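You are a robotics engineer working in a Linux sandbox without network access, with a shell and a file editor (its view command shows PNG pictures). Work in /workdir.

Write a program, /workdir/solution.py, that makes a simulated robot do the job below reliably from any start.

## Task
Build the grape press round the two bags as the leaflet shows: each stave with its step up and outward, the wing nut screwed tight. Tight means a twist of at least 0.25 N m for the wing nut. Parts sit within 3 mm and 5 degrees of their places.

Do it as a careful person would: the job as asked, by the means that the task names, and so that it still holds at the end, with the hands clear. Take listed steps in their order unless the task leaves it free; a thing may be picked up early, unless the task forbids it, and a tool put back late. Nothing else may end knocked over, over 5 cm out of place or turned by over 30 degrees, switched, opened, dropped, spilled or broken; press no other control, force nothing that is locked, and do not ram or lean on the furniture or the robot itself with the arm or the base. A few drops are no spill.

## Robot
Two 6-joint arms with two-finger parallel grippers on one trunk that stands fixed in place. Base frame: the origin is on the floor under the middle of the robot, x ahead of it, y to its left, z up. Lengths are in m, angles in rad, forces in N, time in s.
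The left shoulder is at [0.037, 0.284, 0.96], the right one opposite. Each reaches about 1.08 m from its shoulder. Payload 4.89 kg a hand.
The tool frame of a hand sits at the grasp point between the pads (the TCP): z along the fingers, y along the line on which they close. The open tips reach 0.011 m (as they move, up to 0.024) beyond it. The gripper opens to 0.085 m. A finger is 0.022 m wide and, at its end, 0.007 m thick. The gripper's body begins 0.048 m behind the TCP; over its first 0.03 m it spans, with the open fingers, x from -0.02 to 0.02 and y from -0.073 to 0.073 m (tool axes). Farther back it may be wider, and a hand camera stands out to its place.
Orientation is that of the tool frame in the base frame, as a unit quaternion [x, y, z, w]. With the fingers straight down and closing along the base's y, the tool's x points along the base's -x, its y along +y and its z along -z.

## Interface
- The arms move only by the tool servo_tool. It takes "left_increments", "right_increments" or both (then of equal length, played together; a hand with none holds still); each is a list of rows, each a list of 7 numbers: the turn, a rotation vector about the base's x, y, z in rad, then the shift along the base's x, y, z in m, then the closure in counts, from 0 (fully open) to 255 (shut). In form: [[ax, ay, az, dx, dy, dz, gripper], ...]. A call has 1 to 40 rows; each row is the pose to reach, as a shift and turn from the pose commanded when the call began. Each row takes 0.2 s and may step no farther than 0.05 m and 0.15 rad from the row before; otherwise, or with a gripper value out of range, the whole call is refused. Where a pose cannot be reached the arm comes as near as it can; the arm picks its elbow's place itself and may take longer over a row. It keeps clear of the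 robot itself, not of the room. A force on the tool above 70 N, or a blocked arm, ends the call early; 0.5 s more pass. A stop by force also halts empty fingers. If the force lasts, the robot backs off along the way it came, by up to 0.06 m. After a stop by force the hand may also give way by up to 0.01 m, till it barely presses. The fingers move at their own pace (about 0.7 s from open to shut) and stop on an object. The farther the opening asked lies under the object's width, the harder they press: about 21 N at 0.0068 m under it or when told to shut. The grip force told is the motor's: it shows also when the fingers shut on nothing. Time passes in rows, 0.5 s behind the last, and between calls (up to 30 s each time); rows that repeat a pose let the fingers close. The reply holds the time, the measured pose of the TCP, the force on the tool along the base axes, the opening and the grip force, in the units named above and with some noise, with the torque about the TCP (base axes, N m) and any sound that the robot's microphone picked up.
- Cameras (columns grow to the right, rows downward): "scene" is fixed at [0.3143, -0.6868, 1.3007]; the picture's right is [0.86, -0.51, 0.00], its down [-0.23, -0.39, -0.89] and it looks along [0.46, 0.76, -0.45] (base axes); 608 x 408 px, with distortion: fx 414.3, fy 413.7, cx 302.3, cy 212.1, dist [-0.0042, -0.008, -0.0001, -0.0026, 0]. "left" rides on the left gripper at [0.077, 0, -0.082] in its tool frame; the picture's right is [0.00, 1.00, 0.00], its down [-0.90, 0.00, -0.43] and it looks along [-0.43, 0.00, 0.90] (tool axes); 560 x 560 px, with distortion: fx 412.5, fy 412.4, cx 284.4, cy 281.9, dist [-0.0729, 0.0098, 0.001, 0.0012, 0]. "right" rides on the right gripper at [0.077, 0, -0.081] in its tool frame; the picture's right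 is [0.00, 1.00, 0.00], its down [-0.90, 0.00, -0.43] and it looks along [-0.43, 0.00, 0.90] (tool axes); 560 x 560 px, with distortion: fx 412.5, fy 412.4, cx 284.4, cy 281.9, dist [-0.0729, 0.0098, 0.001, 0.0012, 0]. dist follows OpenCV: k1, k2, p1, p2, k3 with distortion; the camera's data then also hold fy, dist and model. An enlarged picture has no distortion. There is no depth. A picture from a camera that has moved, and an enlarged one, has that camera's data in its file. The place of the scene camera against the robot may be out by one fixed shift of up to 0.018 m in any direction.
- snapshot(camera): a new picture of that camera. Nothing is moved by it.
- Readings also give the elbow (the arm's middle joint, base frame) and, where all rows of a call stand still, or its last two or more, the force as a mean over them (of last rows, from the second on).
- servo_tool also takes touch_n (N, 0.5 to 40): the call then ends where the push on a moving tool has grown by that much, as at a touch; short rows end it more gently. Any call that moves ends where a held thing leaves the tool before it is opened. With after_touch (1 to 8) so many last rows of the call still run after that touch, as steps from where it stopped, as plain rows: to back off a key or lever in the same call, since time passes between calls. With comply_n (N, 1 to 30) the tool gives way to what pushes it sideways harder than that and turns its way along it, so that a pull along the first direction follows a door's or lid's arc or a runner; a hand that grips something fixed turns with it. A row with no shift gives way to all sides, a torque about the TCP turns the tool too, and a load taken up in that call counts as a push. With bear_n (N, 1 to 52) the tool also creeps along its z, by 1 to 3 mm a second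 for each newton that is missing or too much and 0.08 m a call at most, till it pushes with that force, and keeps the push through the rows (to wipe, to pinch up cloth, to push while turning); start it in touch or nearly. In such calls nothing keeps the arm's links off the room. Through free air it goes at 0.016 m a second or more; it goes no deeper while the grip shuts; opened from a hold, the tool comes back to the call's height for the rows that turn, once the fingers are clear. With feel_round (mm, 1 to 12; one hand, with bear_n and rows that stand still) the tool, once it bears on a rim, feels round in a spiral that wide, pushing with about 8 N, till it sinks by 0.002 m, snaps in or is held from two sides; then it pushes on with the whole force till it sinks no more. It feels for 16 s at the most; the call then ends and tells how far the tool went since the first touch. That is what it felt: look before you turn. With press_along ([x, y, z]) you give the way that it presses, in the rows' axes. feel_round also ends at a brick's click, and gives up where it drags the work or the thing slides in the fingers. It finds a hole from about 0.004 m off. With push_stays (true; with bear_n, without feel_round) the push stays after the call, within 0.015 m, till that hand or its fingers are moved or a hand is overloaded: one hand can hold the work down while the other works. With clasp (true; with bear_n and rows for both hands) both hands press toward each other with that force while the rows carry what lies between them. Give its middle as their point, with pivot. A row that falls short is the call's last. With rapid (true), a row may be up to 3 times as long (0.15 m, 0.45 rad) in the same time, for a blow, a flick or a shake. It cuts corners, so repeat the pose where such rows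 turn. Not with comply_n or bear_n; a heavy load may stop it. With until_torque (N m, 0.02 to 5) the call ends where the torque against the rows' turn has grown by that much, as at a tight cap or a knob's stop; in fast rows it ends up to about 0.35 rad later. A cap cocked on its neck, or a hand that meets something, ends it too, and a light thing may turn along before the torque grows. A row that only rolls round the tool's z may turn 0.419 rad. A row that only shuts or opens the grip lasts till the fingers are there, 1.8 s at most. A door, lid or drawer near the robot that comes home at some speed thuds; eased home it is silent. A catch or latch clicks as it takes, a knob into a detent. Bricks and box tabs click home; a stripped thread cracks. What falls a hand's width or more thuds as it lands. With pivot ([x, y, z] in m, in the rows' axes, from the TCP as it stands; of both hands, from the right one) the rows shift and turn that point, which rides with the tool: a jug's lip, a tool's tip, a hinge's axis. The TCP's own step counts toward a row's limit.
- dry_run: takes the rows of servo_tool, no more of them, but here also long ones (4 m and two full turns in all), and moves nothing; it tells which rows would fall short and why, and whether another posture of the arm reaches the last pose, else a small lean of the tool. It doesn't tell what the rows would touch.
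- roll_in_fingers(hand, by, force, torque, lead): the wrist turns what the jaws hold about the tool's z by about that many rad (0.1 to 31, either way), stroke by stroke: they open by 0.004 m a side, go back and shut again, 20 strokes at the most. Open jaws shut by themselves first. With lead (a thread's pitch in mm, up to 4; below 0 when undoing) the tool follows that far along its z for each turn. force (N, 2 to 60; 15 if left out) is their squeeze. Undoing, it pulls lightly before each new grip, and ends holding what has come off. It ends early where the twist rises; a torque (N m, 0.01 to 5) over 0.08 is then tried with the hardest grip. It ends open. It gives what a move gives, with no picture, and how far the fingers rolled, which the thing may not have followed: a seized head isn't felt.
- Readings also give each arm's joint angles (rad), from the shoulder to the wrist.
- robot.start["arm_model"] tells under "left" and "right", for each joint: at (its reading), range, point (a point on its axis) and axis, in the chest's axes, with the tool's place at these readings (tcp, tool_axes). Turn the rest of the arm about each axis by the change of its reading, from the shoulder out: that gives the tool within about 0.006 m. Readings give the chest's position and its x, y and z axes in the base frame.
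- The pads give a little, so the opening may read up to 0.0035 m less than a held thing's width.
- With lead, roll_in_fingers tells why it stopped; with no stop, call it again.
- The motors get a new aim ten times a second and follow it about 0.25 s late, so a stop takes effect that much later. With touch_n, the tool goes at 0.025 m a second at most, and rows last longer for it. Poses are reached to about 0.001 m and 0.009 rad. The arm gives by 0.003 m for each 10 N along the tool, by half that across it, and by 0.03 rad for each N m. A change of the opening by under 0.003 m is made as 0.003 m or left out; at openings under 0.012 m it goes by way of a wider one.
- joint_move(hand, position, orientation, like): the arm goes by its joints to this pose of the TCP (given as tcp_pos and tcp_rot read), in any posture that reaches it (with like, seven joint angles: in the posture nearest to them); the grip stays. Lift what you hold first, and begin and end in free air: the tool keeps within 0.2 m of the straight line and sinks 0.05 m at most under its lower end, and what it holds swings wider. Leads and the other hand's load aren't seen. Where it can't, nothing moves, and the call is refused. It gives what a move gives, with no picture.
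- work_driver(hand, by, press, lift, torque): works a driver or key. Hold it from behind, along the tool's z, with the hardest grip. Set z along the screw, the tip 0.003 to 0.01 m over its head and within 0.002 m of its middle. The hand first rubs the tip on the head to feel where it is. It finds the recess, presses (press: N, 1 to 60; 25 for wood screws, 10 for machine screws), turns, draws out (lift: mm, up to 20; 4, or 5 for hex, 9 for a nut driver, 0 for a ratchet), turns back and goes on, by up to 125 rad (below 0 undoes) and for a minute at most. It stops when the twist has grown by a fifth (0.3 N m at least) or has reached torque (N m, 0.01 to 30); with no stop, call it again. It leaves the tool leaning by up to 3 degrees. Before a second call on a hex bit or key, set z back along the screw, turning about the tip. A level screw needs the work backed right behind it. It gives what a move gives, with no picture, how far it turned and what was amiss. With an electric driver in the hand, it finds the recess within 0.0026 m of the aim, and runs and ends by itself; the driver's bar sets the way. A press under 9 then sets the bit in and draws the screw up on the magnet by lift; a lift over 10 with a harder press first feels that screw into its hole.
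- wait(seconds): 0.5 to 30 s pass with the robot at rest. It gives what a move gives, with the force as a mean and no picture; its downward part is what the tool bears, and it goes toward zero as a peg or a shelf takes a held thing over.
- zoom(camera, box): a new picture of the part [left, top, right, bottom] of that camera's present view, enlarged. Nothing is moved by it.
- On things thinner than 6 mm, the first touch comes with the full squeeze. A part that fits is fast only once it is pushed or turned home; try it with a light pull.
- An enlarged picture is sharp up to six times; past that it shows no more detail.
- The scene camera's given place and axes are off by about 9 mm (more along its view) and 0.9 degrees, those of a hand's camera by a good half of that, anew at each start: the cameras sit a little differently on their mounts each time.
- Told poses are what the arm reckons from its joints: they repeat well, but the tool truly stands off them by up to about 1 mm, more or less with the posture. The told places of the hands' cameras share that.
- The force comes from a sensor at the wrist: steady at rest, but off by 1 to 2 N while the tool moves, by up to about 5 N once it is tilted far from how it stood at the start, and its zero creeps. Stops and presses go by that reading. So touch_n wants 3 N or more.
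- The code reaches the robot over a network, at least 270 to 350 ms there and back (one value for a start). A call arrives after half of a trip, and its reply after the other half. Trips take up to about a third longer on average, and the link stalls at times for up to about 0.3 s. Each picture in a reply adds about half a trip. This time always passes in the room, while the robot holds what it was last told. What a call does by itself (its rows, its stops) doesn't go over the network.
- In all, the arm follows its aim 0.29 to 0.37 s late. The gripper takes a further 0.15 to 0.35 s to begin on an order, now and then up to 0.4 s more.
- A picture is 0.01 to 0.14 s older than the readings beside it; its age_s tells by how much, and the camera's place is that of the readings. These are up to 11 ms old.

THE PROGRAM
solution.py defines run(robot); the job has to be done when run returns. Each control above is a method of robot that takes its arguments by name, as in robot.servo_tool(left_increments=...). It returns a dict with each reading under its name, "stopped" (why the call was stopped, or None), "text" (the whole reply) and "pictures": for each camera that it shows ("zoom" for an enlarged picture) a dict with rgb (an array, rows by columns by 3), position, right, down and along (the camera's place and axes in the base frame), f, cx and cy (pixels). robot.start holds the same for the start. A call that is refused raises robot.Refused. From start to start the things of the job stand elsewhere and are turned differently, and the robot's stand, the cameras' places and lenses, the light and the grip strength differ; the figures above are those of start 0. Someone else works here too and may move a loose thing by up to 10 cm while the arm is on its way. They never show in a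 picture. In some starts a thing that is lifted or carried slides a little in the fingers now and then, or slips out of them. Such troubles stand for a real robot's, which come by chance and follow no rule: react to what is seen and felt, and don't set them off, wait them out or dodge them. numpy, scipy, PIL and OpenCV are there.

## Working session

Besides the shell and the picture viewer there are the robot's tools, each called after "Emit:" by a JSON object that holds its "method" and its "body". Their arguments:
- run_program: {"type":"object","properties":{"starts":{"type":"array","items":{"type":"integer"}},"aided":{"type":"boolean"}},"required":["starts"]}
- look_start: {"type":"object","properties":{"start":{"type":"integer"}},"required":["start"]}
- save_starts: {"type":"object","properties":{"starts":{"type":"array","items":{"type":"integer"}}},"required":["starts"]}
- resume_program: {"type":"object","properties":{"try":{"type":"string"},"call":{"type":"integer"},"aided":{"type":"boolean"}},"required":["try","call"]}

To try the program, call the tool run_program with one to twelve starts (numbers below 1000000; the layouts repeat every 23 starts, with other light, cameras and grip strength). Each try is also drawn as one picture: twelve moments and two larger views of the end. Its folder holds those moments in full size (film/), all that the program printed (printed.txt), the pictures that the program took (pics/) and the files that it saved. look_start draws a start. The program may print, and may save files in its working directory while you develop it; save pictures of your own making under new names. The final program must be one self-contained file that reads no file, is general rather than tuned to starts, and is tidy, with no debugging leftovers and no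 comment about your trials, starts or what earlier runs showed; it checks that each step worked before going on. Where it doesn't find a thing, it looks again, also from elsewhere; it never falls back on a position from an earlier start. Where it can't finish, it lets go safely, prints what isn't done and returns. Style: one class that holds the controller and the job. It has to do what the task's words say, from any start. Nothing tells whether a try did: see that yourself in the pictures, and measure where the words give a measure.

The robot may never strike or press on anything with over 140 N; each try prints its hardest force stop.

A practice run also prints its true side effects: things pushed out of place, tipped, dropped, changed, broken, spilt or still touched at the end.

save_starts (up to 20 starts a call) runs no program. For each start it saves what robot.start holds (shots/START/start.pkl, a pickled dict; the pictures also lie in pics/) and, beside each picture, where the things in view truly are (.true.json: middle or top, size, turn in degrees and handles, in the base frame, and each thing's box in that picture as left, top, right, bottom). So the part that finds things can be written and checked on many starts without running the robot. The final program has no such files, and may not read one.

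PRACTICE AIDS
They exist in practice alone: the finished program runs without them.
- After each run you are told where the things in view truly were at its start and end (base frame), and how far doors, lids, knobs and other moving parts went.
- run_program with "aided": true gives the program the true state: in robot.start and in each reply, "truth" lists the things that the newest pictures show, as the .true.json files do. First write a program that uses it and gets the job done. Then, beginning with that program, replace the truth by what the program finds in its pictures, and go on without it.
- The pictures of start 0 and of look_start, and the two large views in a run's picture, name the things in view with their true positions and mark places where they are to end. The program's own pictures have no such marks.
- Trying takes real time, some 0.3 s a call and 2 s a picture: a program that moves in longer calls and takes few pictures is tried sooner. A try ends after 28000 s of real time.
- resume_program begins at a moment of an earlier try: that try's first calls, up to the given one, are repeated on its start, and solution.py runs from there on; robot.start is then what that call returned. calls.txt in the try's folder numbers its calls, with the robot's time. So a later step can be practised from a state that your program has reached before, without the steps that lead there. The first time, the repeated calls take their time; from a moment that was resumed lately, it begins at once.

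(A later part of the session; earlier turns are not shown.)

Emit:
{"method": "run_program", "body": {"starts": [0,1,2,3,4,5,6,7,8,11,14,19], "aided": true}}

```text
start 0: the program ran to its end; ended at 982 s after 428 calls; force stops 0; side effects: none; picture: runs/014_start0/film.png
truly, at the start (base frame, m): grape bag middle [0.88, -0.099, 0.774], turned 60.0 degrees; grape bag middle [0.928, 0.025, 0.774], turned -91.0 degrees; basket stave middle [0.777, 0.506, 0.8], turned 177.0 degrees; basket stave middle [0.775, 0.47, 0.8], turned 177.0 degrees; basket stave middle [0.774, 0.434, 0.8], turned 177.0 degrees; basket stave middle [0.772, 0.398, 0.8], turned 177.0 degrees; basket stave middle [0.77, 0.362, 0.8], turned 177.0 degrees; basket stave middle [0.769, 0.326, 0.8], turned 177.0 degrees; basket stave middle [0.771, -0.022, 0.8], turned -2.0 degrees; basket stave middle [0.77, -0.058, 0.8], turned -2.0 degrees; basket stave middle [0.768, -0.094, 0.8], turned -2.0 degrees; basket stave middle [0.767, -0.13, 0.8], turned -2.0 degrees; basket stave middle [0.766, -0.166, 0.8], turned -2.0 degrees; basket stave middle [0.764, -0.202, 0.8], turned -2.0 degrees; iron hoop middle [0.907, 0.526, 0.748], turned -83.0 degrees; half round board middle [0.672, -0.031, 0.754], turned -138.0 degrees
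truly, at the end (base frame, m): grape bag middle [0.761, 0.149, 0.808], turned 90.0 degrees; grape bag middle [0.821, 0.149, 0.808], turned -89.0 degrees; basket stave middle [0.777, 0.506, 0.8], turned 177.0 degrees; basket stave middle [0.775, 0.47, 0.8], turned 177.0 degrees; basket stave middle [0.774, 0.434, 0.8], turned 177.0 degrees; basket stave middle [0.772, 0.398, 0.8], turned 177.0 degrees; basket stave middle [0.77, 0.362, 0.8], turned 177.0 degrees; basket stave middle [0.768, 0.327, 0.8], turned 177.0 degrees; basket stave middle [0.771, -0.022, 0.8], turned -2.0 degrees; basket stave middle [0.77, -0.058, 0.8], turned -2.0 degrees; basket stave middle [0.768, -0.094, 0.8], turned -2.0 degrees; basket stave middle [0.767, -0.13, 0.8], turned -2.0 degrees; basket stave middle [0.766, -0.166, 0.8], turned -2.0 degrees; basket stave middle [0.764, -0.202, 0.8], turned -2.0 degrees; iron hoop middle [0.907, 0.526, 0.748], turned -83.0 degrees; half round board middle [0.821, 0.149, 0.856], turned -90.0 degrees

start 1: the program ran to its end; ended at 849 s after 388 calls; force stops 0; side effects: none; picture: runs/014_start1/film.png
truly, at the start (base frame, m): grape bag middle [0.83, -0.075, 0.774], turned 2.0 degrees; grape bag middle [0.89, -0.345, 0.774], turned 63.0 degrees; basket stave middle [0.76, 0.403, 0.8], turned -179.0 degrees; basket stave middle [0.76, 0.367, 0.8], turned -179.0 degrees; basket stave middle [0.761, 0.331, 0.8], turned -179.0 degrees; basket stave middle [0.762, 0.295, 0.8], turned -179.0 degrees; basket stave middle [0.762, 0.259, 0.8], turned -179.0 degrees; basket stave middle [0.763, 0.223, 0.8], turned -179.0 degrees; basket stave middle [0.775, -0.135, 0.8], turned 0.0 degrees; basket stave middle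 [0.775, -0.171, 0.8], turned 0.0 degrees; basket stave middle [0.775, -0.207, 0.8], turned 0.0 degrees; basket stave middle [0.775, -0.243, 0.8], turned 0.0 degrees; basket stave middle [0.775, -0.279, 0.8], turned 0.0 degrees; basket stave middle [0.775, -0.315, 0.8], turned 0.0 degrees; iron hoop middle [1.014, 0.386, 0.748], turned -84.0 degrees; half round board middle [0.691, -0.166, 0.754], turned -122.0 degrees
truly, at the end (base frame, m): grape bag middle [0.759, 0.049, 0.808], turned 89.0 degrees; grape bag middle [0.82, 0.05, 0.808], turned -90.0 degrees; basket stave middle [0.76, 0.403, 0.8], turned -179.0 degrees; basket stave middle [0.761, 0.367, 0.8], turned -179.0 degrees; basket stave middle [0.761, 0.331, 0.8], turned -179.0 degrees; basket stave middle [0.762, 0.295, 0.8], turned -179.0 degrees; basket stave middle [0.762, 0.259, 0.8], turned -179.0 degrees; basket stave middle [0.763, 0.223, 0.8], turned -179.0 degrees; basket stave middle [0.775, -0.135, 0.8], turned 0.0 degrees; basket stave middle [0.775, -0.171, 0.8], turned 0.0 degrees; basket stave middle [0.775, -0.207, 0.8], turned 0.0 degrees; basket stave middle [0.775, -0.243, 0.8], turned 0.0 degrees; basket stave middle [0.775, -0.279, 0.8], turned 0.0 degrees; basket stave middle [0.775, -0.315, 0.8], turned 0.0 degrees; iron hoop middle [1.014, 0.386, 0.748], turned -84.0 degrees; half round board middle [0.82, 0.05, 0.856], turned -90.0 degrees

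start 2: the program ran to its end; ended at 676 s after 313 calls; force stops 0; side effects: none; picture: runs/014_start2/film.png
truly, at the start (base frame, m): grape bag middle [0.957, 0.042, 0.774], turned 51.0 degrees; grape bag middle [0.868, -0.363, 0.774], turned -26.0 degrees; basket stave middle [0.775, 0.415, 0.8], turned 180.0 degrees; basket stave middle [0.775, 0.379, 0.8], turned 180.0 degrees; basket stave middle [0.775, 0.343, 0.8], turned 180.0 degrees; basket stave middle [0.775, 0.307, 0.8], turned 180.0 degrees; basket stave middle [0.775, 0.271, 0.8], turned 180.0 degrees; basket stave middle [0.775, 0.235, 0.8], turned 180.0 degrees; basket stave middle [0.791, -0.089, 0.8], turned 0.0 degrees; basket stave middle [0.791, -0.125, 0.8], turned 0.0 degrees; basket stave middle [0.791, -0.161, 0.8], turned 0.0 degrees; basket stave middle [0.79, -0.197, 0.8], turned 0.0 degrees; basket stave middle [0.79, -0.233, 0.8], turned 0.0 degrees; basket stave middle [0.79, -0.269, 0.8], turned 0.0 degrees; iron hoop middle [0.93, 0.44, 0.748], turned -51.0 degrees; half round board middle [0.954, -0.172, 0.754], turned 63.0 degrees
truly, at the end (base frame, m): grape bag middle [0.759, 0.049, 0.808], turned 89.0 degrees; grape bag middle [0.82, 0.049, 0.808], turned -90.0 degrees; basket stave middle [0.775, 0.415, 0.8], turned 180.0 degrees; basket stave middle [0.775, 0.381, 0.8], turned 180.0 degrees; basket stave middle [0.774, 0.361, 0.812], turned 180.0 degrees; basket stave middle [0.775, 0.307, 0.8], turned 180.0 degrees; basket stave middle [0.775, 0.271, 0.8], turned 180.0 degrees; basket stave middle [0.775, 0.235, 0.8], turned 180.0 degrees; basket stave middle [0.791, -0.089, 0.8], turned 0.0 degrees; basket stave middle [0.838,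 -0.145, 0.76], turned 87.0 degrees; basket stave middle [0.791, -0.161, 0.8], turned -2.0 degrees; basket stave middle [0.79, -0.197, 0.8], turned 0.0 degrees; basket stave middle [0.79, -0.233, 0.8], turned 0.0 degrees; basket stave middle [0.79, -0.269, 0.8], turned 0.0 degrees; iron hoop middle [0.93, 0.44, 0.748], turned -51.0 degrees; half round board middle [0.758, 0.05, 0.856], turned 89.0 degrees

start 3: the program ran to its end; ended at 691 s after 325 calls; force stops 0; side effects: none; picture: runs/014_start3/film.png
truly, at the start (base frame, m): grape bag middle [0.832, -0.049, 0.774], turned -159.0 degrees; grape bag middle [1.015, -0.245, 0.774], turned 34.0 degrees; basket stave middle [0.802, 0.46, 0.8], turned 170.0 degrees; basket stave middle [0.796, 0.425, 0.8], turned 170.0 degrees; basket stave middle [0.79, 0.389, 0.8], turned 170.0 degrees; basket stave middle [0.783, 0.354, 0.8], turned 170.0 degrees; basket stave middle [0.777, 0.318, 0.8], turned 170.0 degrees; basket stave middle [0.771, 0.283, 0.8], turned 170.0 degrees; basket stave middle [0.711, -0.035, 0.8], turned 8.0 degrees; basket stave middle [0.717, -0.07, 0.8], turned 8.0 degrees; basket stave middle [0.722, -0.106, 0.8], turned 8.0 degrees; basket stave middle [0.727, -0.142, 0.8], turned 8.0 degrees; basket stave middle [0.732, -0.177, 0.8], turned 8.0 degrees; basket stave middle [0.737, -0.213, 0.8], turned 8.0 degrees; iron hoop middle [0.965, 0.492, 0.748], turned -175.0 degrees; half round board middle [0.669, 0.062, 0.754], turned 173.0 degrees
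truly, at the end (base frame, m): grape bag middle [0.822, 0.15, 0.808], turned -89.0 degrees; grape bag middle [0.759, 0.149, 0.808], turned 90.0 degrees; basket stave middle [0.803, 0.46, 0.8], turned 170.0 degrees; basket stave middle [0.796, 0.425, 0.8], turned 170.0 degrees; basket stave middle [0.79, 0.389, 0.8], turned 170.0 degrees; basket stave middle [0.783, 0.354, 0.8], turned 170.0 degrees; basket stave middle [0.777, 0.318, 0.8], turned 170.0 degrees; basket stave middle [0.771, 0.283, 0.8], turned 170.0 degrees; basket stave middle [0.711, -0.035, 0.8], turned 8.0 degrees; basket stave middle [0.717, -0.071, 0.8], turned 8.0 degrees; basket stave middle [0.722, -0.106, 0.8], turned 8.0 degrees; basket stave middle [0.727, -0.142, 0.8], turned 8.0 degrees; basket stave middle [0.732, -0.177, 0.8], turned 8.0 degrees; basket stave middle [0.737, -0.213, 0.8], turned 8.0 degrees; iron hoop middle [0.965, 0.492, 0.748], turned -175.0 degrees; half round board middle [0.82, 0.149, 0.856], turned -90.0 degrees

start 4: the program ran to its end; ended at 715 s after 326 calls; force stops 0; side effects: none; picture: runs/014_start4/film.png
truly, at the start (base frame, m): grape bag middle [0.893, -0.19, 0.774], turned 150.0 degrees; grape bag middle [0.827, -0.329, 0.774], turned 52.0 degrees; basket stave middle [0.835, 0.494, 0.8], turned 154.0 degrees; basket stave middle [0.819, 0.462, 0.8], turned 154.0 degrees; basket stave middle [0.803, 0.43, 0.8], turned 154.0 degrees; basket stave middle [0.787, 0.397, 0.8], turned 154.0 degrees; basket stave middle [0.771, 0.365, 0.8], turned 154.0 degrees; basket stave middle [0.755, 0.333, 0.8], turned 154.0 degrees; basket stave middle [0.709, -0.074, 0.8], turned 10.0 degrees; basket stave middle [0.715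, -0.109, 0.8], turned 10.0 degrees; basket stave middle [0.721, -0.145, 0.8], turned 10.0 degrees; basket stave middle [0.727, -0.18, 0.8], turned 10.0 degrees; basket stave middle [0.733, -0.216, 0.8], turned 10.0 degrees; basket stave middle [0.739, -0.251, 0.8], turned 10.0 degrees; iron hoop middle [1.064, 0.399, 0.748], turned 158.0 degrees; half round board middle [0.884, -0.002, 0.754], turned -88.0 degrees
truly, at the end (base frame, m): grape bag middle [0.821, 0.099, 0.808], turned -90.0 degrees; grape bag middle [0.759, 0.1, 0.808], turned 90.0 degrees; basket stave middle [0.819, 0.462, 0.8], turned 154.0 degrees; basket stave middle [0.803, 0.43, 0.8], turned 154.0 degrees; basket stave middle [0.787, 0.397, 0.8], turned 154.0 degrees; basket stave middle [0.767, 0.378, 0.812], turned 155.0 degrees; basket stave middle [0.755, 0.333, 0.8], turned 154.0 degrees; basket stave middle [0.709, -0.074, 0.8], turned 10.0 degrees; basket stave middle [0.715, -0.109, 0.8], turned 10.0 degrees; basket stave middle [0.721, -0.145, 0.8], turned 10.0 degrees; basket stave middle [0.727, -0.18, 0.8], turned 10.0 degrees; basket stave middle [0.733, -0.216, 0.8], turned 10.0 degrees; basket stave middle [0.739, -0.251, 0.8], turned 10.0 degrees; iron hoop middle [1.064, 0.399, 0.748], turned 158.0 degrees; half round board middle [0.821, 0.1, 0.856], turned -90.0 degrees; half round board middle [0.759, 0.1, 0.856], turned 90.0 degrees

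start 5: the program ran to its end; ended at 699 s after 324 calls; force stops 0; side effects: none; picture: runs/014_start5/film.png
truly, at the start (base frame, m): grape bag middle [0.976, -0.142, 0.774], turned -121.0 degrees; grape bag middle [0.968, 0.032, 0.774], turned -78.0 degrees; basket stave middle [0.727, 0.463, 0.8], turned 162.0 degrees; basket stave middle [0.716, 0.429, 0.8], turned 162.0 degrees; basket stave middle [0.705, 0.395, 0.8], turned 162.0 degrees; basket stave middle [0.694, 0.36, 0.8], turned 162.0 degrees; basket stave middle [0.683, 0.326, 0.8], turned 162.0 degrees; basket stave middle [0.672, 0.292, 0.8], turned 162.0 degrees; basket stave middle [0.784, 0.001, 0.8], turned -3.0 degrees; basket stave middle [0.782, -0.035, 0.8], turned -3.0 degrees; basket stave middle [0.781, -0.071, 0.8], turned -3.0 degrees; basket stave middle [0.779, -0.107, 0.8], turned -3.0 degrees; basket stave middle [0.777, -0.143, 0.8], turned -3.0 degrees; basket stave middle [0.776, -0.179, 0.8], turned -3.0 degrees; iron hoop middle [0.848, 0.427, 0.748], turned 89.0 degrees; half round board middle [0.666, 0.085, 0.754], turned 92.0 degrees
truly, at the end (base frame, m): grape bag middle [0.821, 0.149, 0.808], turned -90.0 degrees; grape bag middle [0.759, 0.15, 0.808], turned 90.0 degrees; basket stave middle [0.836, 0.444, 0.751], turned 103.0 degrees; basket stave middle [0.716, 0.429, 0.8], turned 162.0 degrees; basket stave middle [0.705, 0.395, 0.8], turned 162.0 degrees; basket stave middle [0.694, 0.36, 0.8], turned 162.0 degrees; basket stave middle [0.683, 0.325, 0.8], turned 163.0 degrees; basket stave middle [0.673, 0.292, 0.8], turned 162.0 degrees; basket stave middle [0.784, 0.001, 0.8], turned -3.0 degrees; basket stave middle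 [0.782, -0.035, 0.8], turned -3.0 degrees; basket stave middle [0.781, -0.072, 0.8], turned -3.0 degrees; basket stave middle [0.779, -0.107, 0.8], turned -3.0 degrees; basket stave middle [0.777, -0.143, 0.8], turned -3.0 degrees; basket stave middle [0.776, -0.179, 0.8], turned -3.0 degrees; iron hoop middle [0.848, 0.427, 0.748], turned 89.0 degrees; half round board middle [0.82, 0.149, 0.856], turned -90.0 degrees

start 6: the program ran to its end; ended at 906 s after 478 calls; force stops 0; side effects: sk half1 on the floor; picture: runs/014_start6/film.png
truly, at the start (base frame, m): grape bag middle [0.934, -0.123, 0.774], turned 114.0 degrees; grape bag middle [0.657, -0.099, 0.774], turned -92.0 degrees; basket stave middle [0.74, 0.302, 0.8], turned -171.0 degrees; basket stave middle [0.745, 0.266, 0.8], turned -171.0 degrees; basket stave middle [0.751, 0.231, 0.8], turned -171.0 degrees; basket stave middle [0.756, 0.195, 0.8], turned -171.0 degrees; basket stave middle [0.761, 0.16, 0.8], turned -171.0 degrees; basket stave middle [0.767, 0.124, 0.8], turned -171.0 degrees; basket stave middle [0.795, -0.265, 0.8], turned 20.0 degrees; basket stave middle [0.808, -0.299, 0.8], turned 20.0 degrees; basket stave middle [0.82, -0.333, 0.8], turned 20.0 degrees; basket stave middle [0.833, -0.367, 0.8], turned 20.0 degrees; basket stave middle [0.845, -0.4, 0.8], turned 20.0 degrees; basket stave middle [0.857, -0.434, 0.8], turned 20.0 degrees; iron hoop middle [0.94, 0.104, 0.748], turned 87.0 degrees; half round board middle [0.953, -0.276, 0.754], turned -138.0 degrees
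truly, at the end (base frame, m): grape bag middle [0.76, -0.05, 0.808], turned 89.0 degrees; grape bag middle [0.82, -0.05, 0.808], turned -90.0 degrees; basket stave middle [0.74, 0.302, 0.8], turned -171.0 degrees; basket stave middle [0.745, 0.266, 0.8], turned -171.0 degrees; basket stave middle [0.751, 0.231, 0.8], turned -171.0 degrees; basket stave middle [0.756, 0.195, 0.8], turned -171.0 degrees; basket stave middle [0.761, 0.159, 0.8], turned -171.0 degrees; basket stave middle [0.767, 0.124, 0.8], turned -171.0 degrees; basket stave middle [0.795, -0.265, 0.8], turned 20.0 degrees; basket stave middle [0.808, -0.299, 0.8], turned 20.0 degrees; basket stave middle [0.82, -0.333, 0.8], turned 20.0 degrees; basket stave middle [0.833, -0.367, 0.8], turned 20.0 degrees; basket stave middle [0.845, -0.4, 0.8], turned 20.0 degrees; basket stave middle [0.858, -0.434, 0.8], turned 20.0 degrees; iron hoop middle [0.94, 0.104, 0.748], turned 87.0 degrees; half round board middle [0.82, -0.05, 0.856], turned -90.0 degrees

start 7: the program ran to its end; ended at 734 s after 332 calls; force stops 0; side effects: none; picture: runs/014_start7/film.png
truly, at the start (base frame, m): grape bag middle [0.928, -0.387, 0.774], turned -52.0 degrees; grape bag middle [0.958, -0.195, 0.774], turned 45.0 degrees; basket stave middle [0.727, 0.452, 0.8], turned -163.0 degrees; basket stave middle [0.738, 0.418, 0.8], turned -163.0 degrees; basket stave middle [0.749, 0.383, 0.8], turned -163.0 degrees; basket stave middle [0.759, 0.349, 0.8], turned -163.0 degrees; basket stave middle [0.77, 0.315, 0.8], turned -163.0 degrees; basket stave middle [0.781, 0.28, 0.8], turned -163.0 degrees; basket stave middle [0.814, -0.175, 0.8], turned -11.0 degrees; basket stave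 middle [0.807, -0.21, 0.8], turned -11.0 degrees; basket stave middle [0.8, -0.245, 0.8], turned -11.0 degrees; basket stave middle [0.793, -0.281, 0.8], turned -11.0 degrees; basket stave middle [0.786, -0.316, 0.8], turned -11.0 degrees; basket stave middle [0.779, -0.351, 0.8], turned -11.0 degrees; iron hoop middle [1.026, 0.273, 0.748], turned 34.0 degrees; half round board middle [0.684, -0.053, 0.754], turned 115.0 degrees
truly, at the end (base frame, m): grape bag middle [0.82, 0.051, 0.808], turned -90.0 degrees; grape bag middle [0.759, 0.05, 0.808], turned 90.0 degrees; basket stave middle [0.727, 0.452, 0.8], turned -161.0 degrees; basket stave middle [0.738, 0.417, 0.8], turned -163.0 degrees; basket stave middle [0.749, 0.383, 0.8], turned -163.0 degrees; basket stave middle [0.759, 0.349, 0.8], turned -163.0 degrees; basket stave middle [0.716, 0.322, 0.76], turned -81.0 degrees; basket stave middle [0.781, 0.28, 0.8], turned -163.0 degrees; basket stave middle [0.814, -0.175, 0.8], turned -11.0 degrees; basket stave middle [0.807, -0.21, 0.8], turned -11.0 degrees; basket stave middle [0.8, -0.245, 0.8], turned -11.0 degrees; basket stave middle [0.793, -0.281, 0.8], turned -11.0 degrees; basket stave middle [0.796, -0.324, 0.813], turned -11.0 degrees; basket stave middle [0.779, -0.351, 0.8], turned -11.0 degrees; iron hoop middle [1.026, 0.273, 0.748], turned 34.0 degrees; half round board middle [0.82, 0.05, 0.856], turned -90.0 degrees

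start 8: the program ran to its end; ended at 1026 s after 432 calls; force stops 0; side effects: none; picture: runs/014_start8/film.png
truly, at the start (base frame, m): grape bag middle [1.001, -0.062, 0.774], turned 88.0 degrees; grape bag middle [0.993, -0.38, 0.774], turned 49.0 degrees; basket stave middle [0.782, 0.365, 0.8], turned 180.0 degrees; basket stave middle [0.781, 0.329, 0.8], turned 180.0 degrees; basket stave middle [0.781, 0.293, 0.8], turned 180.0 degrees; basket stave middle [0.781, 0.257, 0.8], turned 180.0 degrees; basket stave middle [0.781, 0.221, 0.8], turned 180.0 degrees; basket stave middle [0.78, 0.185, 0.8], turned 180.0 degrees; basket stave middle [0.832, -0.093, 0.8], turned 5.0 degrees; basket stave middle [0.835, -0.129, 0.8], turned 5.0 degrees; basket stave middle [0.838, -0.165, 0.8], turned 5.0 degrees; basket stave middle [0.841, -0.201, 0.8], turned 5.0 degrees; basket stave middle [0.844, -0.237, 0.8], turned 5.0 degrees; basket stave middle [0.847, -0.273, 0.8], turned 5.0 degrees; iron hoop middle [0.945, 0.371, 0.748], turned 101.0 degrees; half round board middle [0.728, -0.147, 0.754], turned -136.0 degrees
truly, at the end (base frame, m): grape bag middle [0.76, 0.049, 0.808], turned 90.0 degrees; grape bag middle [0.82, 0.049, 0.808], turned -90.0 degrees; basket stave middle [0.782, 0.365, 0.8], turned 180.0 degrees; basket stave middle [0.781, 0.329, 0.8], turned 180.0 degrees; basket stave middle [0.781, 0.293, 0.8], turned 180.0 degrees; basket stave middle [0.781, 0.257, 0.8], turned 180.0 degrees; basket stave middle [0.781, 0.221, 0.8], turned 180.0 degrees; basket stave middle [0.78, 0.185, 0.8], turned 180.0 degrees; basket stave middle [0.832, -0.093, 0.8], turned 5.0 degrees; basket stave middle [0.835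, -0.129, 0.8], turned 5.0 degrees; basket stave middle [0.838, -0.165, 0.8], turned 5.0 degrees; basket stave middle [0.841, -0.201, 0.8], turned 5.0 degrees; basket stave middle [0.844, -0.237, 0.8], turned 5.0 degrees; basket stave middle [0.846, -0.273, 0.8], turned 5.0 degrees; iron hoop middle [0.945, 0.371, 0.748], turned 101.0 degrees; half round board middle [0.759, 0.05, 0.856], turned 90.0 degrees

start 11: the program ran to its end; ended at 752 s after 332 calls; force stops 0; side effects: none; picture: runs/014_start11/film.png
truly, at the start (base frame, m): grape bag middle [0.986, -0.067, 0.774], turned -67.0 degrees; grape bag middle [0.907, -0.305, 0.774], turned -76.0 degrees; basket stave middle [0.813, 0.402, 0.8], turned 177.0 degrees; basket stave middle [0.812, 0.366, 0.8], turned 177.0 degrees; basket stave middle [0.81, 0.33, 0.8], turned 177.0 degrees; basket stave middle [0.808, 0.294, 0.8], turned 177.0 degrees; basket stave middle [0.806, 0.258, 0.8], turned 177.0 degrees; basket stave middle [0.804, 0.222, 0.8], turned 177.0 degrees; basket stave middle [0.79, -0.089, 0.8], turned 0.0 degrees; basket stave middle [0.79, -0.125, 0.8], turned 0.0 degrees; basket stave middle [0.791, -0.161, 0.8], turned 0.0 degrees; basket stave middle [0.791, -0.197, 0.8], turned 0.0 degrees; basket stave middle [0.791, -0.233, 0.8], turned 0.0 degrees; basket stave middle [0.792, -0.269, 0.8], turned 0.0 degrees; iron hoop middle [1.032, 0.315, 0.748], turned -22.0 degrees; half round board middle [0.708, -0.17, 0.754], turned 84.0 degrees
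truly, at the end (base frame, m): grape bag middle [0.759, 0.049, 0.808], turned 90.0 degrees; grape bag middle [0.82, 0.05, 0.808], turned -90.0 degrees; basket stave middle [0.813, 0.402, 0.8], turned 177.0 degrees; basket stave middle [0.812, 0.366, 0.8], turned 177.0 degrees; basket stave middle [0.809, 0.331, 0.8], turned 177.0 degrees; basket stave middle [0.808, 0.294, 0.8], turned 177.0 degrees; basket stave middle [0.806, 0.258, 0.8], turned 177.0 degrees; basket stave middle [0.804, 0.222, 0.8], turned 177.0 degrees; basket stave middle [0.79, -0.089, 0.8], turned 0.0 degrees; basket stave middle [0.79, -0.125, 0.8], turned 0.0 degrees; basket stave middle [0.791, -0.161, 0.8], turned 0.0 degrees; basket stave middle [0.791, -0.197, 0.8], turned 1.0 degrees; basket stave middle [0.791, -0.233, 0.8], turned 1.0 degrees; basket stave middle [0.792, -0.27, 0.8], turned 1.0 degrees; iron hoop middle [1.032, 0.315, 0.748], turned -22.0 degrees; half round board middle [0.82, 0.05, 0.856], turned -90.0 degrees

start 14: the program ran to its end; ended at 775 s after 341 calls; force stops 1, the hardest at 110 N; side effects: none; picture: runs/014_start14/film.png
truly, at the start (base frame, m): grape bag middle [0.73, -0.11, 0.774], turned 90.0 degrees; grape bag middle [0.97, -0.24, 0.774], turned 172.0 degrees; basket stave middle [0.793, 0.547, 0.8], turned 171.0 degrees; basket stave middle [0.787, 0.512, 0.8], turned 171.0 degrees; basket stave middle [0.781, 0.476, 0.8], turned 171.0 degrees; basket stave middle [0.776, 0.44, 0.8], turned 171.0 degrees; basket stave middle [0.77, 0.405, 0.8], turned 171.0 degrees; basket stave middle [0.764, 0.369, 0.8], turned 171.0 degrees; basket stave middle [0.791, 0.013, 0.8], turned 2.0 degrees; basket stave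 middle [0.792, -0.023, 0.8], turned 2.0 degrees; basket stave middle [0.794, -0.059, 0.8], turned 2.0 degrees; basket stave middle [0.795, -0.094, 0.8], turned 2.0 degrees; basket stave middle [0.797, -0.13, 0.8], turned 2.0 degrees; basket stave middle [0.798, -0.166, 0.8], turned 2.0 degrees; iron hoop middle [0.994, 0.424, 0.748], turned -93.0 degrees; half round board middle [0.68, 0.245, 0.754], turned -85.0 degrees
truly, at the end (base frame, m): grape bag middle [0.759, 0.15, 0.808], turned 90.0 degrees; grape bag middle [0.82, 0.15, 0.808], turned -90.0 degrees; basket stave middle [0.793, 0.547, 0.8], turned 171.0 degrees; basket stave middle [0.787, 0.512, 0.8], turned 171.0 degrees; basket stave middle [0.781, 0.476, 0.8], turned 171.0 degrees; basket stave middle [0.776, 0.44, 0.8], turned 171.0 degrees; basket stave middle [0.77, 0.405, 0.8], turned 171.0 degrees; basket stave middle [0.764, 0.369, 0.8], turned 170.0 degrees; basket stave middle [0.791, 0.014, 0.8], turned 2.0 degrees; basket stave middle [0.792, -0.022, 0.8], turned 2.0 degrees; basket stave middle [0.793, -0.058, 0.8], turned 2.0 degrees; basket stave middle [0.795, -0.094, 0.8], turned 2.0 degrees; basket stave middle [0.797, -0.13, 0.8], turned 2.0 degrees; basket stave middle [0.798, -0.166, 0.8], turned 2.0 degrees; iron hoop middle [0.994, 0.424, 0.748], turned -93.0 degrees; half round board middle [0.821, 0.15, 0.856], turned -90.0 degrees

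start 19: the program ran to its end; ended at 742 s after 343 calls; force stops 0; side effects: none; picture: runs/014_start19/film.png
truly, at the start (base frame, m): grape bag middle [1.013, -0.276, 0.774], turned 95.0 degrees; grape bag middle [0.903, -0.06, 0.774], turned 140.0 degrees; basket stave middle [0.774, 0.377, 0.8], turned -179.0 degrees; basket stave middle [0.775, 0.341, 0.8], turned -179.0 degrees; basket stave middle [0.776, 0.305, 0.8], turned -179.0 degrees; basket stave middle [0.776, 0.269, 0.8], turned -179.0 degrees; basket stave middle [0.777, 0.233, 0.8], turned -179.0 degrees; basket stave middle [0.778, 0.197, 0.8], turned -179.0 degrees; basket stave middle [0.861, -0.17, 0.8], turned -31.0 degrees; basket stave middle [0.843, -0.201, 0.8], turned -31.0 degrees; basket stave middle [0.825, -0.232, 0.8], turned -31.0 degrees; basket stave middle [0.806, -0.263, 0.8], turned -31.0 degrees; basket stave middle [0.788, -0.294, 0.8], turned -31.0 degrees; basket stave middle [0.77, -0.325, 0.8], turned -31.0 degrees; iron hoop middle [1.015, 0.415, 0.748], turned 0.0 degrees; half round board middle [0.667, -0.059, 0.754], turned 80.0 degrees
truly, at the end (base frame, m): grape bag middle [0.76, 0.05, 0.808], turned 90.0 degrees; grape bag middle [0.82, 0.05, 0.808], turned -90.0 degrees; basket stave middle [0.774, 0.377, 0.8], turned -179.0 degrees; basket stave middle [0.775, 0.341, 0.8], turned -179.0 degrees; basket stave middle [0.776, 0.305, 0.8], turned -179.0 degrees; basket stave middle [0.776, 0.269, 0.8], turned -179.0 degrees; basket stave middle [0.777, 0.233, 0.8], turned -178.0 degrees; basket stave middle [0.778, 0.197, 0.8], turned -179.0 degrees; basket stave middle [0.861, -0.17, 0.8], turned -31.0 degrees; basket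 stave middle [0.83, -0.201, 0.812], turned -31.0 degrees; basket stave middle [0.825, -0.232, 0.8], turned -31.0 degrees; basket stave middle [0.806, -0.263, 0.8], turned -31.0 degrees; basket stave middle [0.788, -0.294, 0.8], turned -31.0 degrees; basket stave middle [0.77, -0.324, 0.8], turned -31.0 degrees; iron hoop middle [1.015, 0.415, 0.748], turned 0.0 degrees; half round board middle [0.82, 0.05, 0.856], turned -90.0 degrees
```

```bash
cd /workdir; for d in $(ls -d runs/014_start* | sort -V); do echo "== $d: $(cat $d/printed.txt | head -3 | tr '\n' ' ')"; grep -E "^TIGHT|^PROBE" $d/log.txt | cut -c1-330; grep -oE "heard: .*" $d/log.txt | sort | uniq -c | tr '\n' ' '; done
```

```text
== runs/014_start0: 
TIGHT True [0.11, 0.11, 0.1, 0.19, 0.27, 0.4]
PROBE -1 [-0.01, 0.0, 0.0, (-0.014, 0.0), (-0.022, 0.01), (-0.032, 0.0), (-0.04, 0.01), (-0.048, 0.01), (-0.063, 0.01), (-0.089, 0.0), (-0.125, 0.02), (-0.152, 0.01), (-0.182, 0.0), (-0.211, -0.02), (-0.246, 0.02), (-0.272, 0.01), (-0.304, 0.01)]
      1 heard: thud == runs/014_start1: 
TIGHT True [0.12, 0.07, 0.07, 0.32, 0.35, 0.5]
PROBE 1 [0.02, 0.01, 0.01, (0.008, 0.01), (0.016, 0.02), (0.026, 0.01), (0.034, 0.01), (0.044, 0.01), (0.058, 0.01), (0.086, 0.01), (0.112, 0.02), (0.144, 0.02), (0.174, 0.03), (0.206, 0.02), (0.236, -0.01), (0.264, 0.03), (0.292, 0.02)]
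      3 heard: thud == runs/014_start2: 
TIGHT True [0.22, 0.34, 0.34, 0.29, 0.29, 0.45]
PROBE -1 [0.0, -0.01, 0.0, (-0.008, 0.0), (-0.016, 0.0), (-0.026, 0.0), (-0.034, -0.02), (-0.044, 0.0), (-0.058, 0.0), (-0.086, 0.0), (-0.114, -0.01), (-0.143, -0.02), (-0.181, 0.0), (-0.205, 0.0), (-0.238, 0.0), (-0.262, 0.0), (-0.299, -0.01)]
      3 heard: thud == runs/014_start3: 
TIGHT True [0.24, 0.32, 0.32, 0.29, 0.29, 0.51]
PROBE 1 [0.01, 0.0, 0.01, (0.008, 0.02), (0.024, -0.01), (0.032, -0.01), (0.04, -0.01), (0.05, -0.01), (0.058, -0.01), (0.093, 0.01), (0.121, -0.01), (0.151, 0.02), (0.181, 0.02), (0.213, 0.01), (0.239, 0.01), (0.269, 0.01), (0.299, 0.0)]
== runs/014_start4: 
TIGHT True [0.19, 0.29, 0.29, 0.36, 0.36, 0.38]
PROBE 1 [-0.01, 0.0, -0.01, (0.008, 0.0), (0.018, 0.01), (0.026, 0.01), (0.034, 0.0), (0.044, 0.01), (0.06, 0.01), (0.088, 0.01), (0.118, 0.01), (0.144, 0.01), (0.18, 0.02), (0.206, 0.03), (0.236, 0.02), (0.264, 0.02), (0.292, 0.01)]
      1 heard: thud == runs/014_start5: 
TIGHT True [0.09, 0.09, 0.24, 0.28, 0.22, 0.38]
PROBE -1 [-0.02, -0.01, -0.01, (-0.016, -0.02), (-0.024, -0.03), (-0.032, -0.02), (-0.042, -0.03), (-0.051, -0.01), (-0.061, -0.02), (-0.095, -0.03), (-0.122, -0.02), (-0.154, -0.02), (-0.183, -0.03), (-0.213, -0.02), (-0.246, -0.02), (-0.272, -0.02), (-0.302, -0.02)]
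== runs/014_start6: 
      2 heard: thud       1 heard: thud, thud == runs/014_start7: 
TIGHT True [0.12, 0.07, 0.07, 0.21, 0.32, 0.41]
PROBE 1 [0.02, 0.02, 0.02, (0.008, 0.02), (0.016, 0.02), (0.026, 0.02), (0.034, 0.02), (0.042, 0.02), (0.05, 0.02), (0.088, 0.02), (0.114, 0.03), (0.144, 0.02), (0.172, 0.02), (0.202, 0.02), (0.236, 0.02), (0.262, 0.02), (0.296, 0.01)]
      1 heard: thud == runs/014_start8: 
TIGHT True [0.2, 0.25, 0.27, 0.3, 0.27, 0.38]
PROBE -1 [0.0, 0.01, 0.01, (-0.008, 0.01), (-0.024, 0.01), (-0.032, 0.02), (-0.042, 0.0), (-0.05, 0.0), (-0.058, 0.01), (-0.092, 0.02), (-0.122, 0.02), (-0.149, 0.01), (-0.181, 0.01), (-0.211, 0.01), (-0.244, 0.0), (-0.27, 0.02), (-0.305, 0.02)]
      2 heard: thud == runs/014_start11: 
TIGHT True [0.09, 0.09, 0.25, 0.35, 0.34, 0.44]
PROBE -1 [-0.01, 0.0, 0.0, (-0.008, -0.01), (-0.018, 0.0), (-0.026, -0.01), (-0.034, -0.01), (-0.05, -0.01), (-0.058, -0.01), (-0.086, -0.02), (-0.114, -0.02), (-0.151, -0.01), (-0.177, 0.0), (-0.207, 0.0), (-0.24, -0.02), (-0.264, -0.02), (-0.299, -0.01)]
      1 heard: thud == runs/014_start14: 
TIGHT True [0.32, 0.12, 0.15, 0.23, 0.23, 0.41]
PROBE 1 [0.0, -0.08, 0.02, (0.004, 0.19), (0.01, 0.15), (0.022, 0.19), (0.031, 0.14), (0.043, 0.14), (0.053, 0.05), (0.085, 0.05), (0.109, 0.12), (0.144, 0.05), (0.174, 0.05), (0.208, 0.03), (0.236, 0.05), (0.262, 0.24), (0.286, 0.5)]
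      2 heard: thud == runs/014_start19: 
TIGHT True [0.22, 0.31, 0.14, 0.36, 0.26, 0.45]
PROBE -1 [-0.01, -0.01, -0.01, (-0.01, 0.0), (-0.018, -0.01), (-0.028, -0.01), (-0.036, 0.01), (-0.052, 0.01), (-0.06, 0.02), (-0.086, 0.02), (-0.118, 0.0), (-0.147, 0.03), (-0.177, 0.0), (-0.209, 0.02), (-0.238, 0.02), (-0.268, -0.01), (-0.297, 0.0)]
```

```bash
cd /workdir; python3 dev/sm.py 014 | grep -v " stave \[" | cut -c1-330
```

```text
== 014_start0
  #22 bag [899 25] left c9.3 [29 24 40] L23 S-0 | held29 d(-0 -0 -0) r(0 0 -0) 0.24, touch#30+25, touch#32+51, touch#33+24, held35 d(-0 -0 -0) r(0 0 -0) 0.23, touch#36+25, touch#38+51, touch#39+24, held41 d(-0 -0 -0) r(0 0 -0) 0.22, touch#42+24, touch#44+51, touch#45+24, held47 d(-0 -0 -0) r(0 0 -0) 0.21, touch#48+24, touch#50+5
  #94 bag [ 906 -115] right c7.8 [29 24 40] L10 S-0 | held102 0.78, held104 0.75
  #120 board [651 -9] left c1.4 [24 -0 21] L0 S0 | NOTE let fall from +40, FOUND#137 22121112
  #163 block [681 354] left c1.2 [ 0 -0 20] L0 S0 | DROP#170, FOUND#178 22121112
  #191 nut [955 192] left c2.2 [ 0 -0 17] L10 S0 | held198 0.71, TIGHT True [0.11,
== 014_start1
  #22 bag [ 832 -105] right c8.2 [ 29 -24 48] L7 S-0 | took False d(-0 1 -0) r(0 -0 -1) 0.02, FOUND#32 22121112
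  #32 bag [ 916 -358] right c6.6 [ 29 -24 40] L10 S-0 | DROP#39, FOUND#47 22121112
  #72 board [ 664 -149] left c1.5 [24 0 21] L4 S-0 | #79thud, NOTE let fall from +110, FOUND#89 22121112
  #102 board [ 777 -422] right c1.5 [24 0 21] L0 S-0 | held110 d(-0 1 4) r(-0 -4 0) 0.95, seated 0.93
  #128 nut [875 182] left c1.5 [-0 0 17] L4 S0 | DROP#134, FOUND#142 22121012, NOTE stray nut [145, 147, 149, 151, 153] 0.95 [850. 157.  17.] [  0.  
  #153 nut [850 157] left c5.9 [ 0 0 22] L0 S0 | held161 d(0 0 -0) r(0 -2 0) 0.92, TIGHT True [0.12,
== 014_start2
  #59 board [ 981 -185] right c2.3 [24 0 21] L10 S-0 | DROP#65, FOUND#73 22121112
  #86 block [923 218] left c1.6 [ 0 0 20] L4 S0 | held94 d(0 -0 6) r(0 1 -0) 0.91, seated 0.95
  #99 nut [698 296] left c1.3 [-0 0 17] L0 S-0 | #105thud, NOTE let fall from +106, FOUND#115 22121112
  #115 nut [669 310] left c1.3 [ 0 -0 17] L0 S-0 | held123 0.85, TIGHT True [0.22,
== 014_start3
  #87 nut [889 240] left c2.4 [ 0 -0 17] L7 S0 | NOTE let fall from +91, FOUND#103 22121112
  #103 nut [875 260] left c1.5 [ 0 0 17] L0 S0 | held111 0.90, TIGHT True [0.24,
== 014_start4
  #85 nut [682 383] left c1.3 [ 0 0 17] L0 S-0 | NOTE let fall from +83, FOUND#101 22121112
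  #101 nut [676 372] left c1.3 [ 0 -0 17] L0 S-0 | held109 0.90, TIGHT True [0.19,
== 014_start5
  #48 board [697 86] left c2.7 [24 0 21] L0 S-0 | NOTE let fall from +41, FOUND#64 22121112
  #103 nut [654 191] left c1.8 [ 0 0 17] L0 S0 | held110 0.83, TIGHT True [0.09,
== 014_start6
  #22 bag [627 -97] right c6.2 [ 29 -24 40] L10 S-0 | held30 d(1 1 2) r(1 -1 -3) 0.74, seated 0.94
  #48 board [ 931 -252] right c1.8 [24 0 21] L4 S-0 | DROP#55, FOUND#63 22121112
  #76 board [ 652 -484] right c2.6 [24 0 21] L0 S-0 | DROP#82, FOUND#90 22121112
  #90 board [ 602 -406] right c2.1 [24 0 21] L0 S0 | DROP#97, #98thud, FOUND#105 21121112, NOTE stray board [108, 110, 112, 114, 116] 0.00, NOTE stray board [119, 121, 123, 125, 127] 0.17 [770. -34.  51.] [ 43., FOUND#134 21121112, NOTE stray board [137, 139, 141, 143, 145] 0.00, NOTE stray board [148, 150, 152, 154, 156] 0.02 [
== 014_start7
  #47 board [712 -39] left c2.0 [24 -0 21] L0 S-0 | took False d(-0 1 -0) r(-0 0 -1) 0.01, FOUND#57 22121112
  #57 board [ 705 -122] left c2.1 [24 -0 21] L0 S-0 | NOTE let fall from +62, FOUND#74 22121112
  #113 nut [647 387] left c1.3 [ 0 0 17] L0 S-0 | held120 d(-0 0 1) r(-0 2 -0) 0.81, TIGHT True [0.12,
== 014_start8
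  #34 bag [ 712 -290] right c6.3 [ 29 -24 40] L10 S0 | held41 d(-1 -1 10) r(0 -5 -1) 0.61, touch#44+8, held47 d(2 1 0) r(0 0 -1) 0.58, touch#50+10, held53 0.60, touch#56+12, held59 0.63, touch#62+10, held65 d(1 1 0) r(0 2 -1) 0.55, touch#68+9, held71 d(1 0 -2) r(0 2 -1) 0.60, touch#74+14, held77 d(2 0 -1) r(0 1 -2) 0.57, touch#8
  #106 bag [1032 -63] right c38.6 [29 22 48] L42 S-14 | DROP#111, took False d(1 -1 -0) r(0 0 -0) 0.91, FOUND#119 22121112
  #119 bag [1033 -62] right c37.9 [29 22 48] L42 S-14 | held127 d(-2 2 -1) r(2 0 1) 0.70, held129 0.74
  #145 board [ 926 -263] right c2.9 [24 0 21] L0 S-0 | #151thud, NOTE let fall from +98, FOUND#161 22121112
  #161 board [ 926 -263] right c2.9 [24 0 21] L0 S-0 | DROP#167, took False d(-1 -0 -0) r(0 0 0) 0.94, FOUND#175 22121112
  #213 nut [702 244] left c1.3 [ 0 0 17] L0 S-0 | held220 0.76, TIGHT True [0.2,
== 014_start11
  #73 block [675 369] left c1.3 [-0 0 20] L0 S0 | #80thud, NOTE let fall from +106, FOUND#90 22121112
  #103 nut [729 217] left c4.0 [ 0 0 17] L23 S0 | held110 d(0 -0 2) r(-0 0 -0) 0.84, TIGHT True [0.09,
== 014_start14
  #35 bag [ 760 -109] right c27.8 [29 0 40] L14 S-14 | took False d(1 1 -0) r(-0 0 -1) 0.87, FOUND#47 22121112
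  #47 bag [ 759 -109] right c27.2 [29 0 40] L14 S-14 | took False d(1 0 -0) r(-0 0 -0) 0.88, FOUND#60 22121112
  #72 bag [693 -33] left c7.0 [ 29 -24 48] L7 S0 | held80 d(0 1 -0) r(0 -2 0) 0.84, seated 0.91
  #85 board [649 243] left c1.3 [24 -0 21] L0 S0 | NOTE let fall from +58, FOUND#101 22121112
  #140 nut [860 254] left c1.5 [ 0 0 17] L4 S-0 | held148 0.91, TIGHT True [0.32,
== 014_start19
  #36 bag [1043 -274] right c26.7 [29 0 40] L14 S14 | held43 d(-0 -0 -1) r(-4 0 0) 0.82, DROP#47
  #59 board [698 -65] right c2.8 [24 0 21] L4 S-0 | NOTE let fall from +69, FOUND#76 22121112
  #115 nut [875 158] left c1.9 [ 0 0 17] L4 S0 | DROP#120, took False d(0 -0 -0) r(-0 0 -0) 0.94, FOUND#128 22121112
  #128 nut [875 157] left c2.0 [ 0 -0 17] L4 S0 | held136 0.90, TIGHT True [0.22,
```

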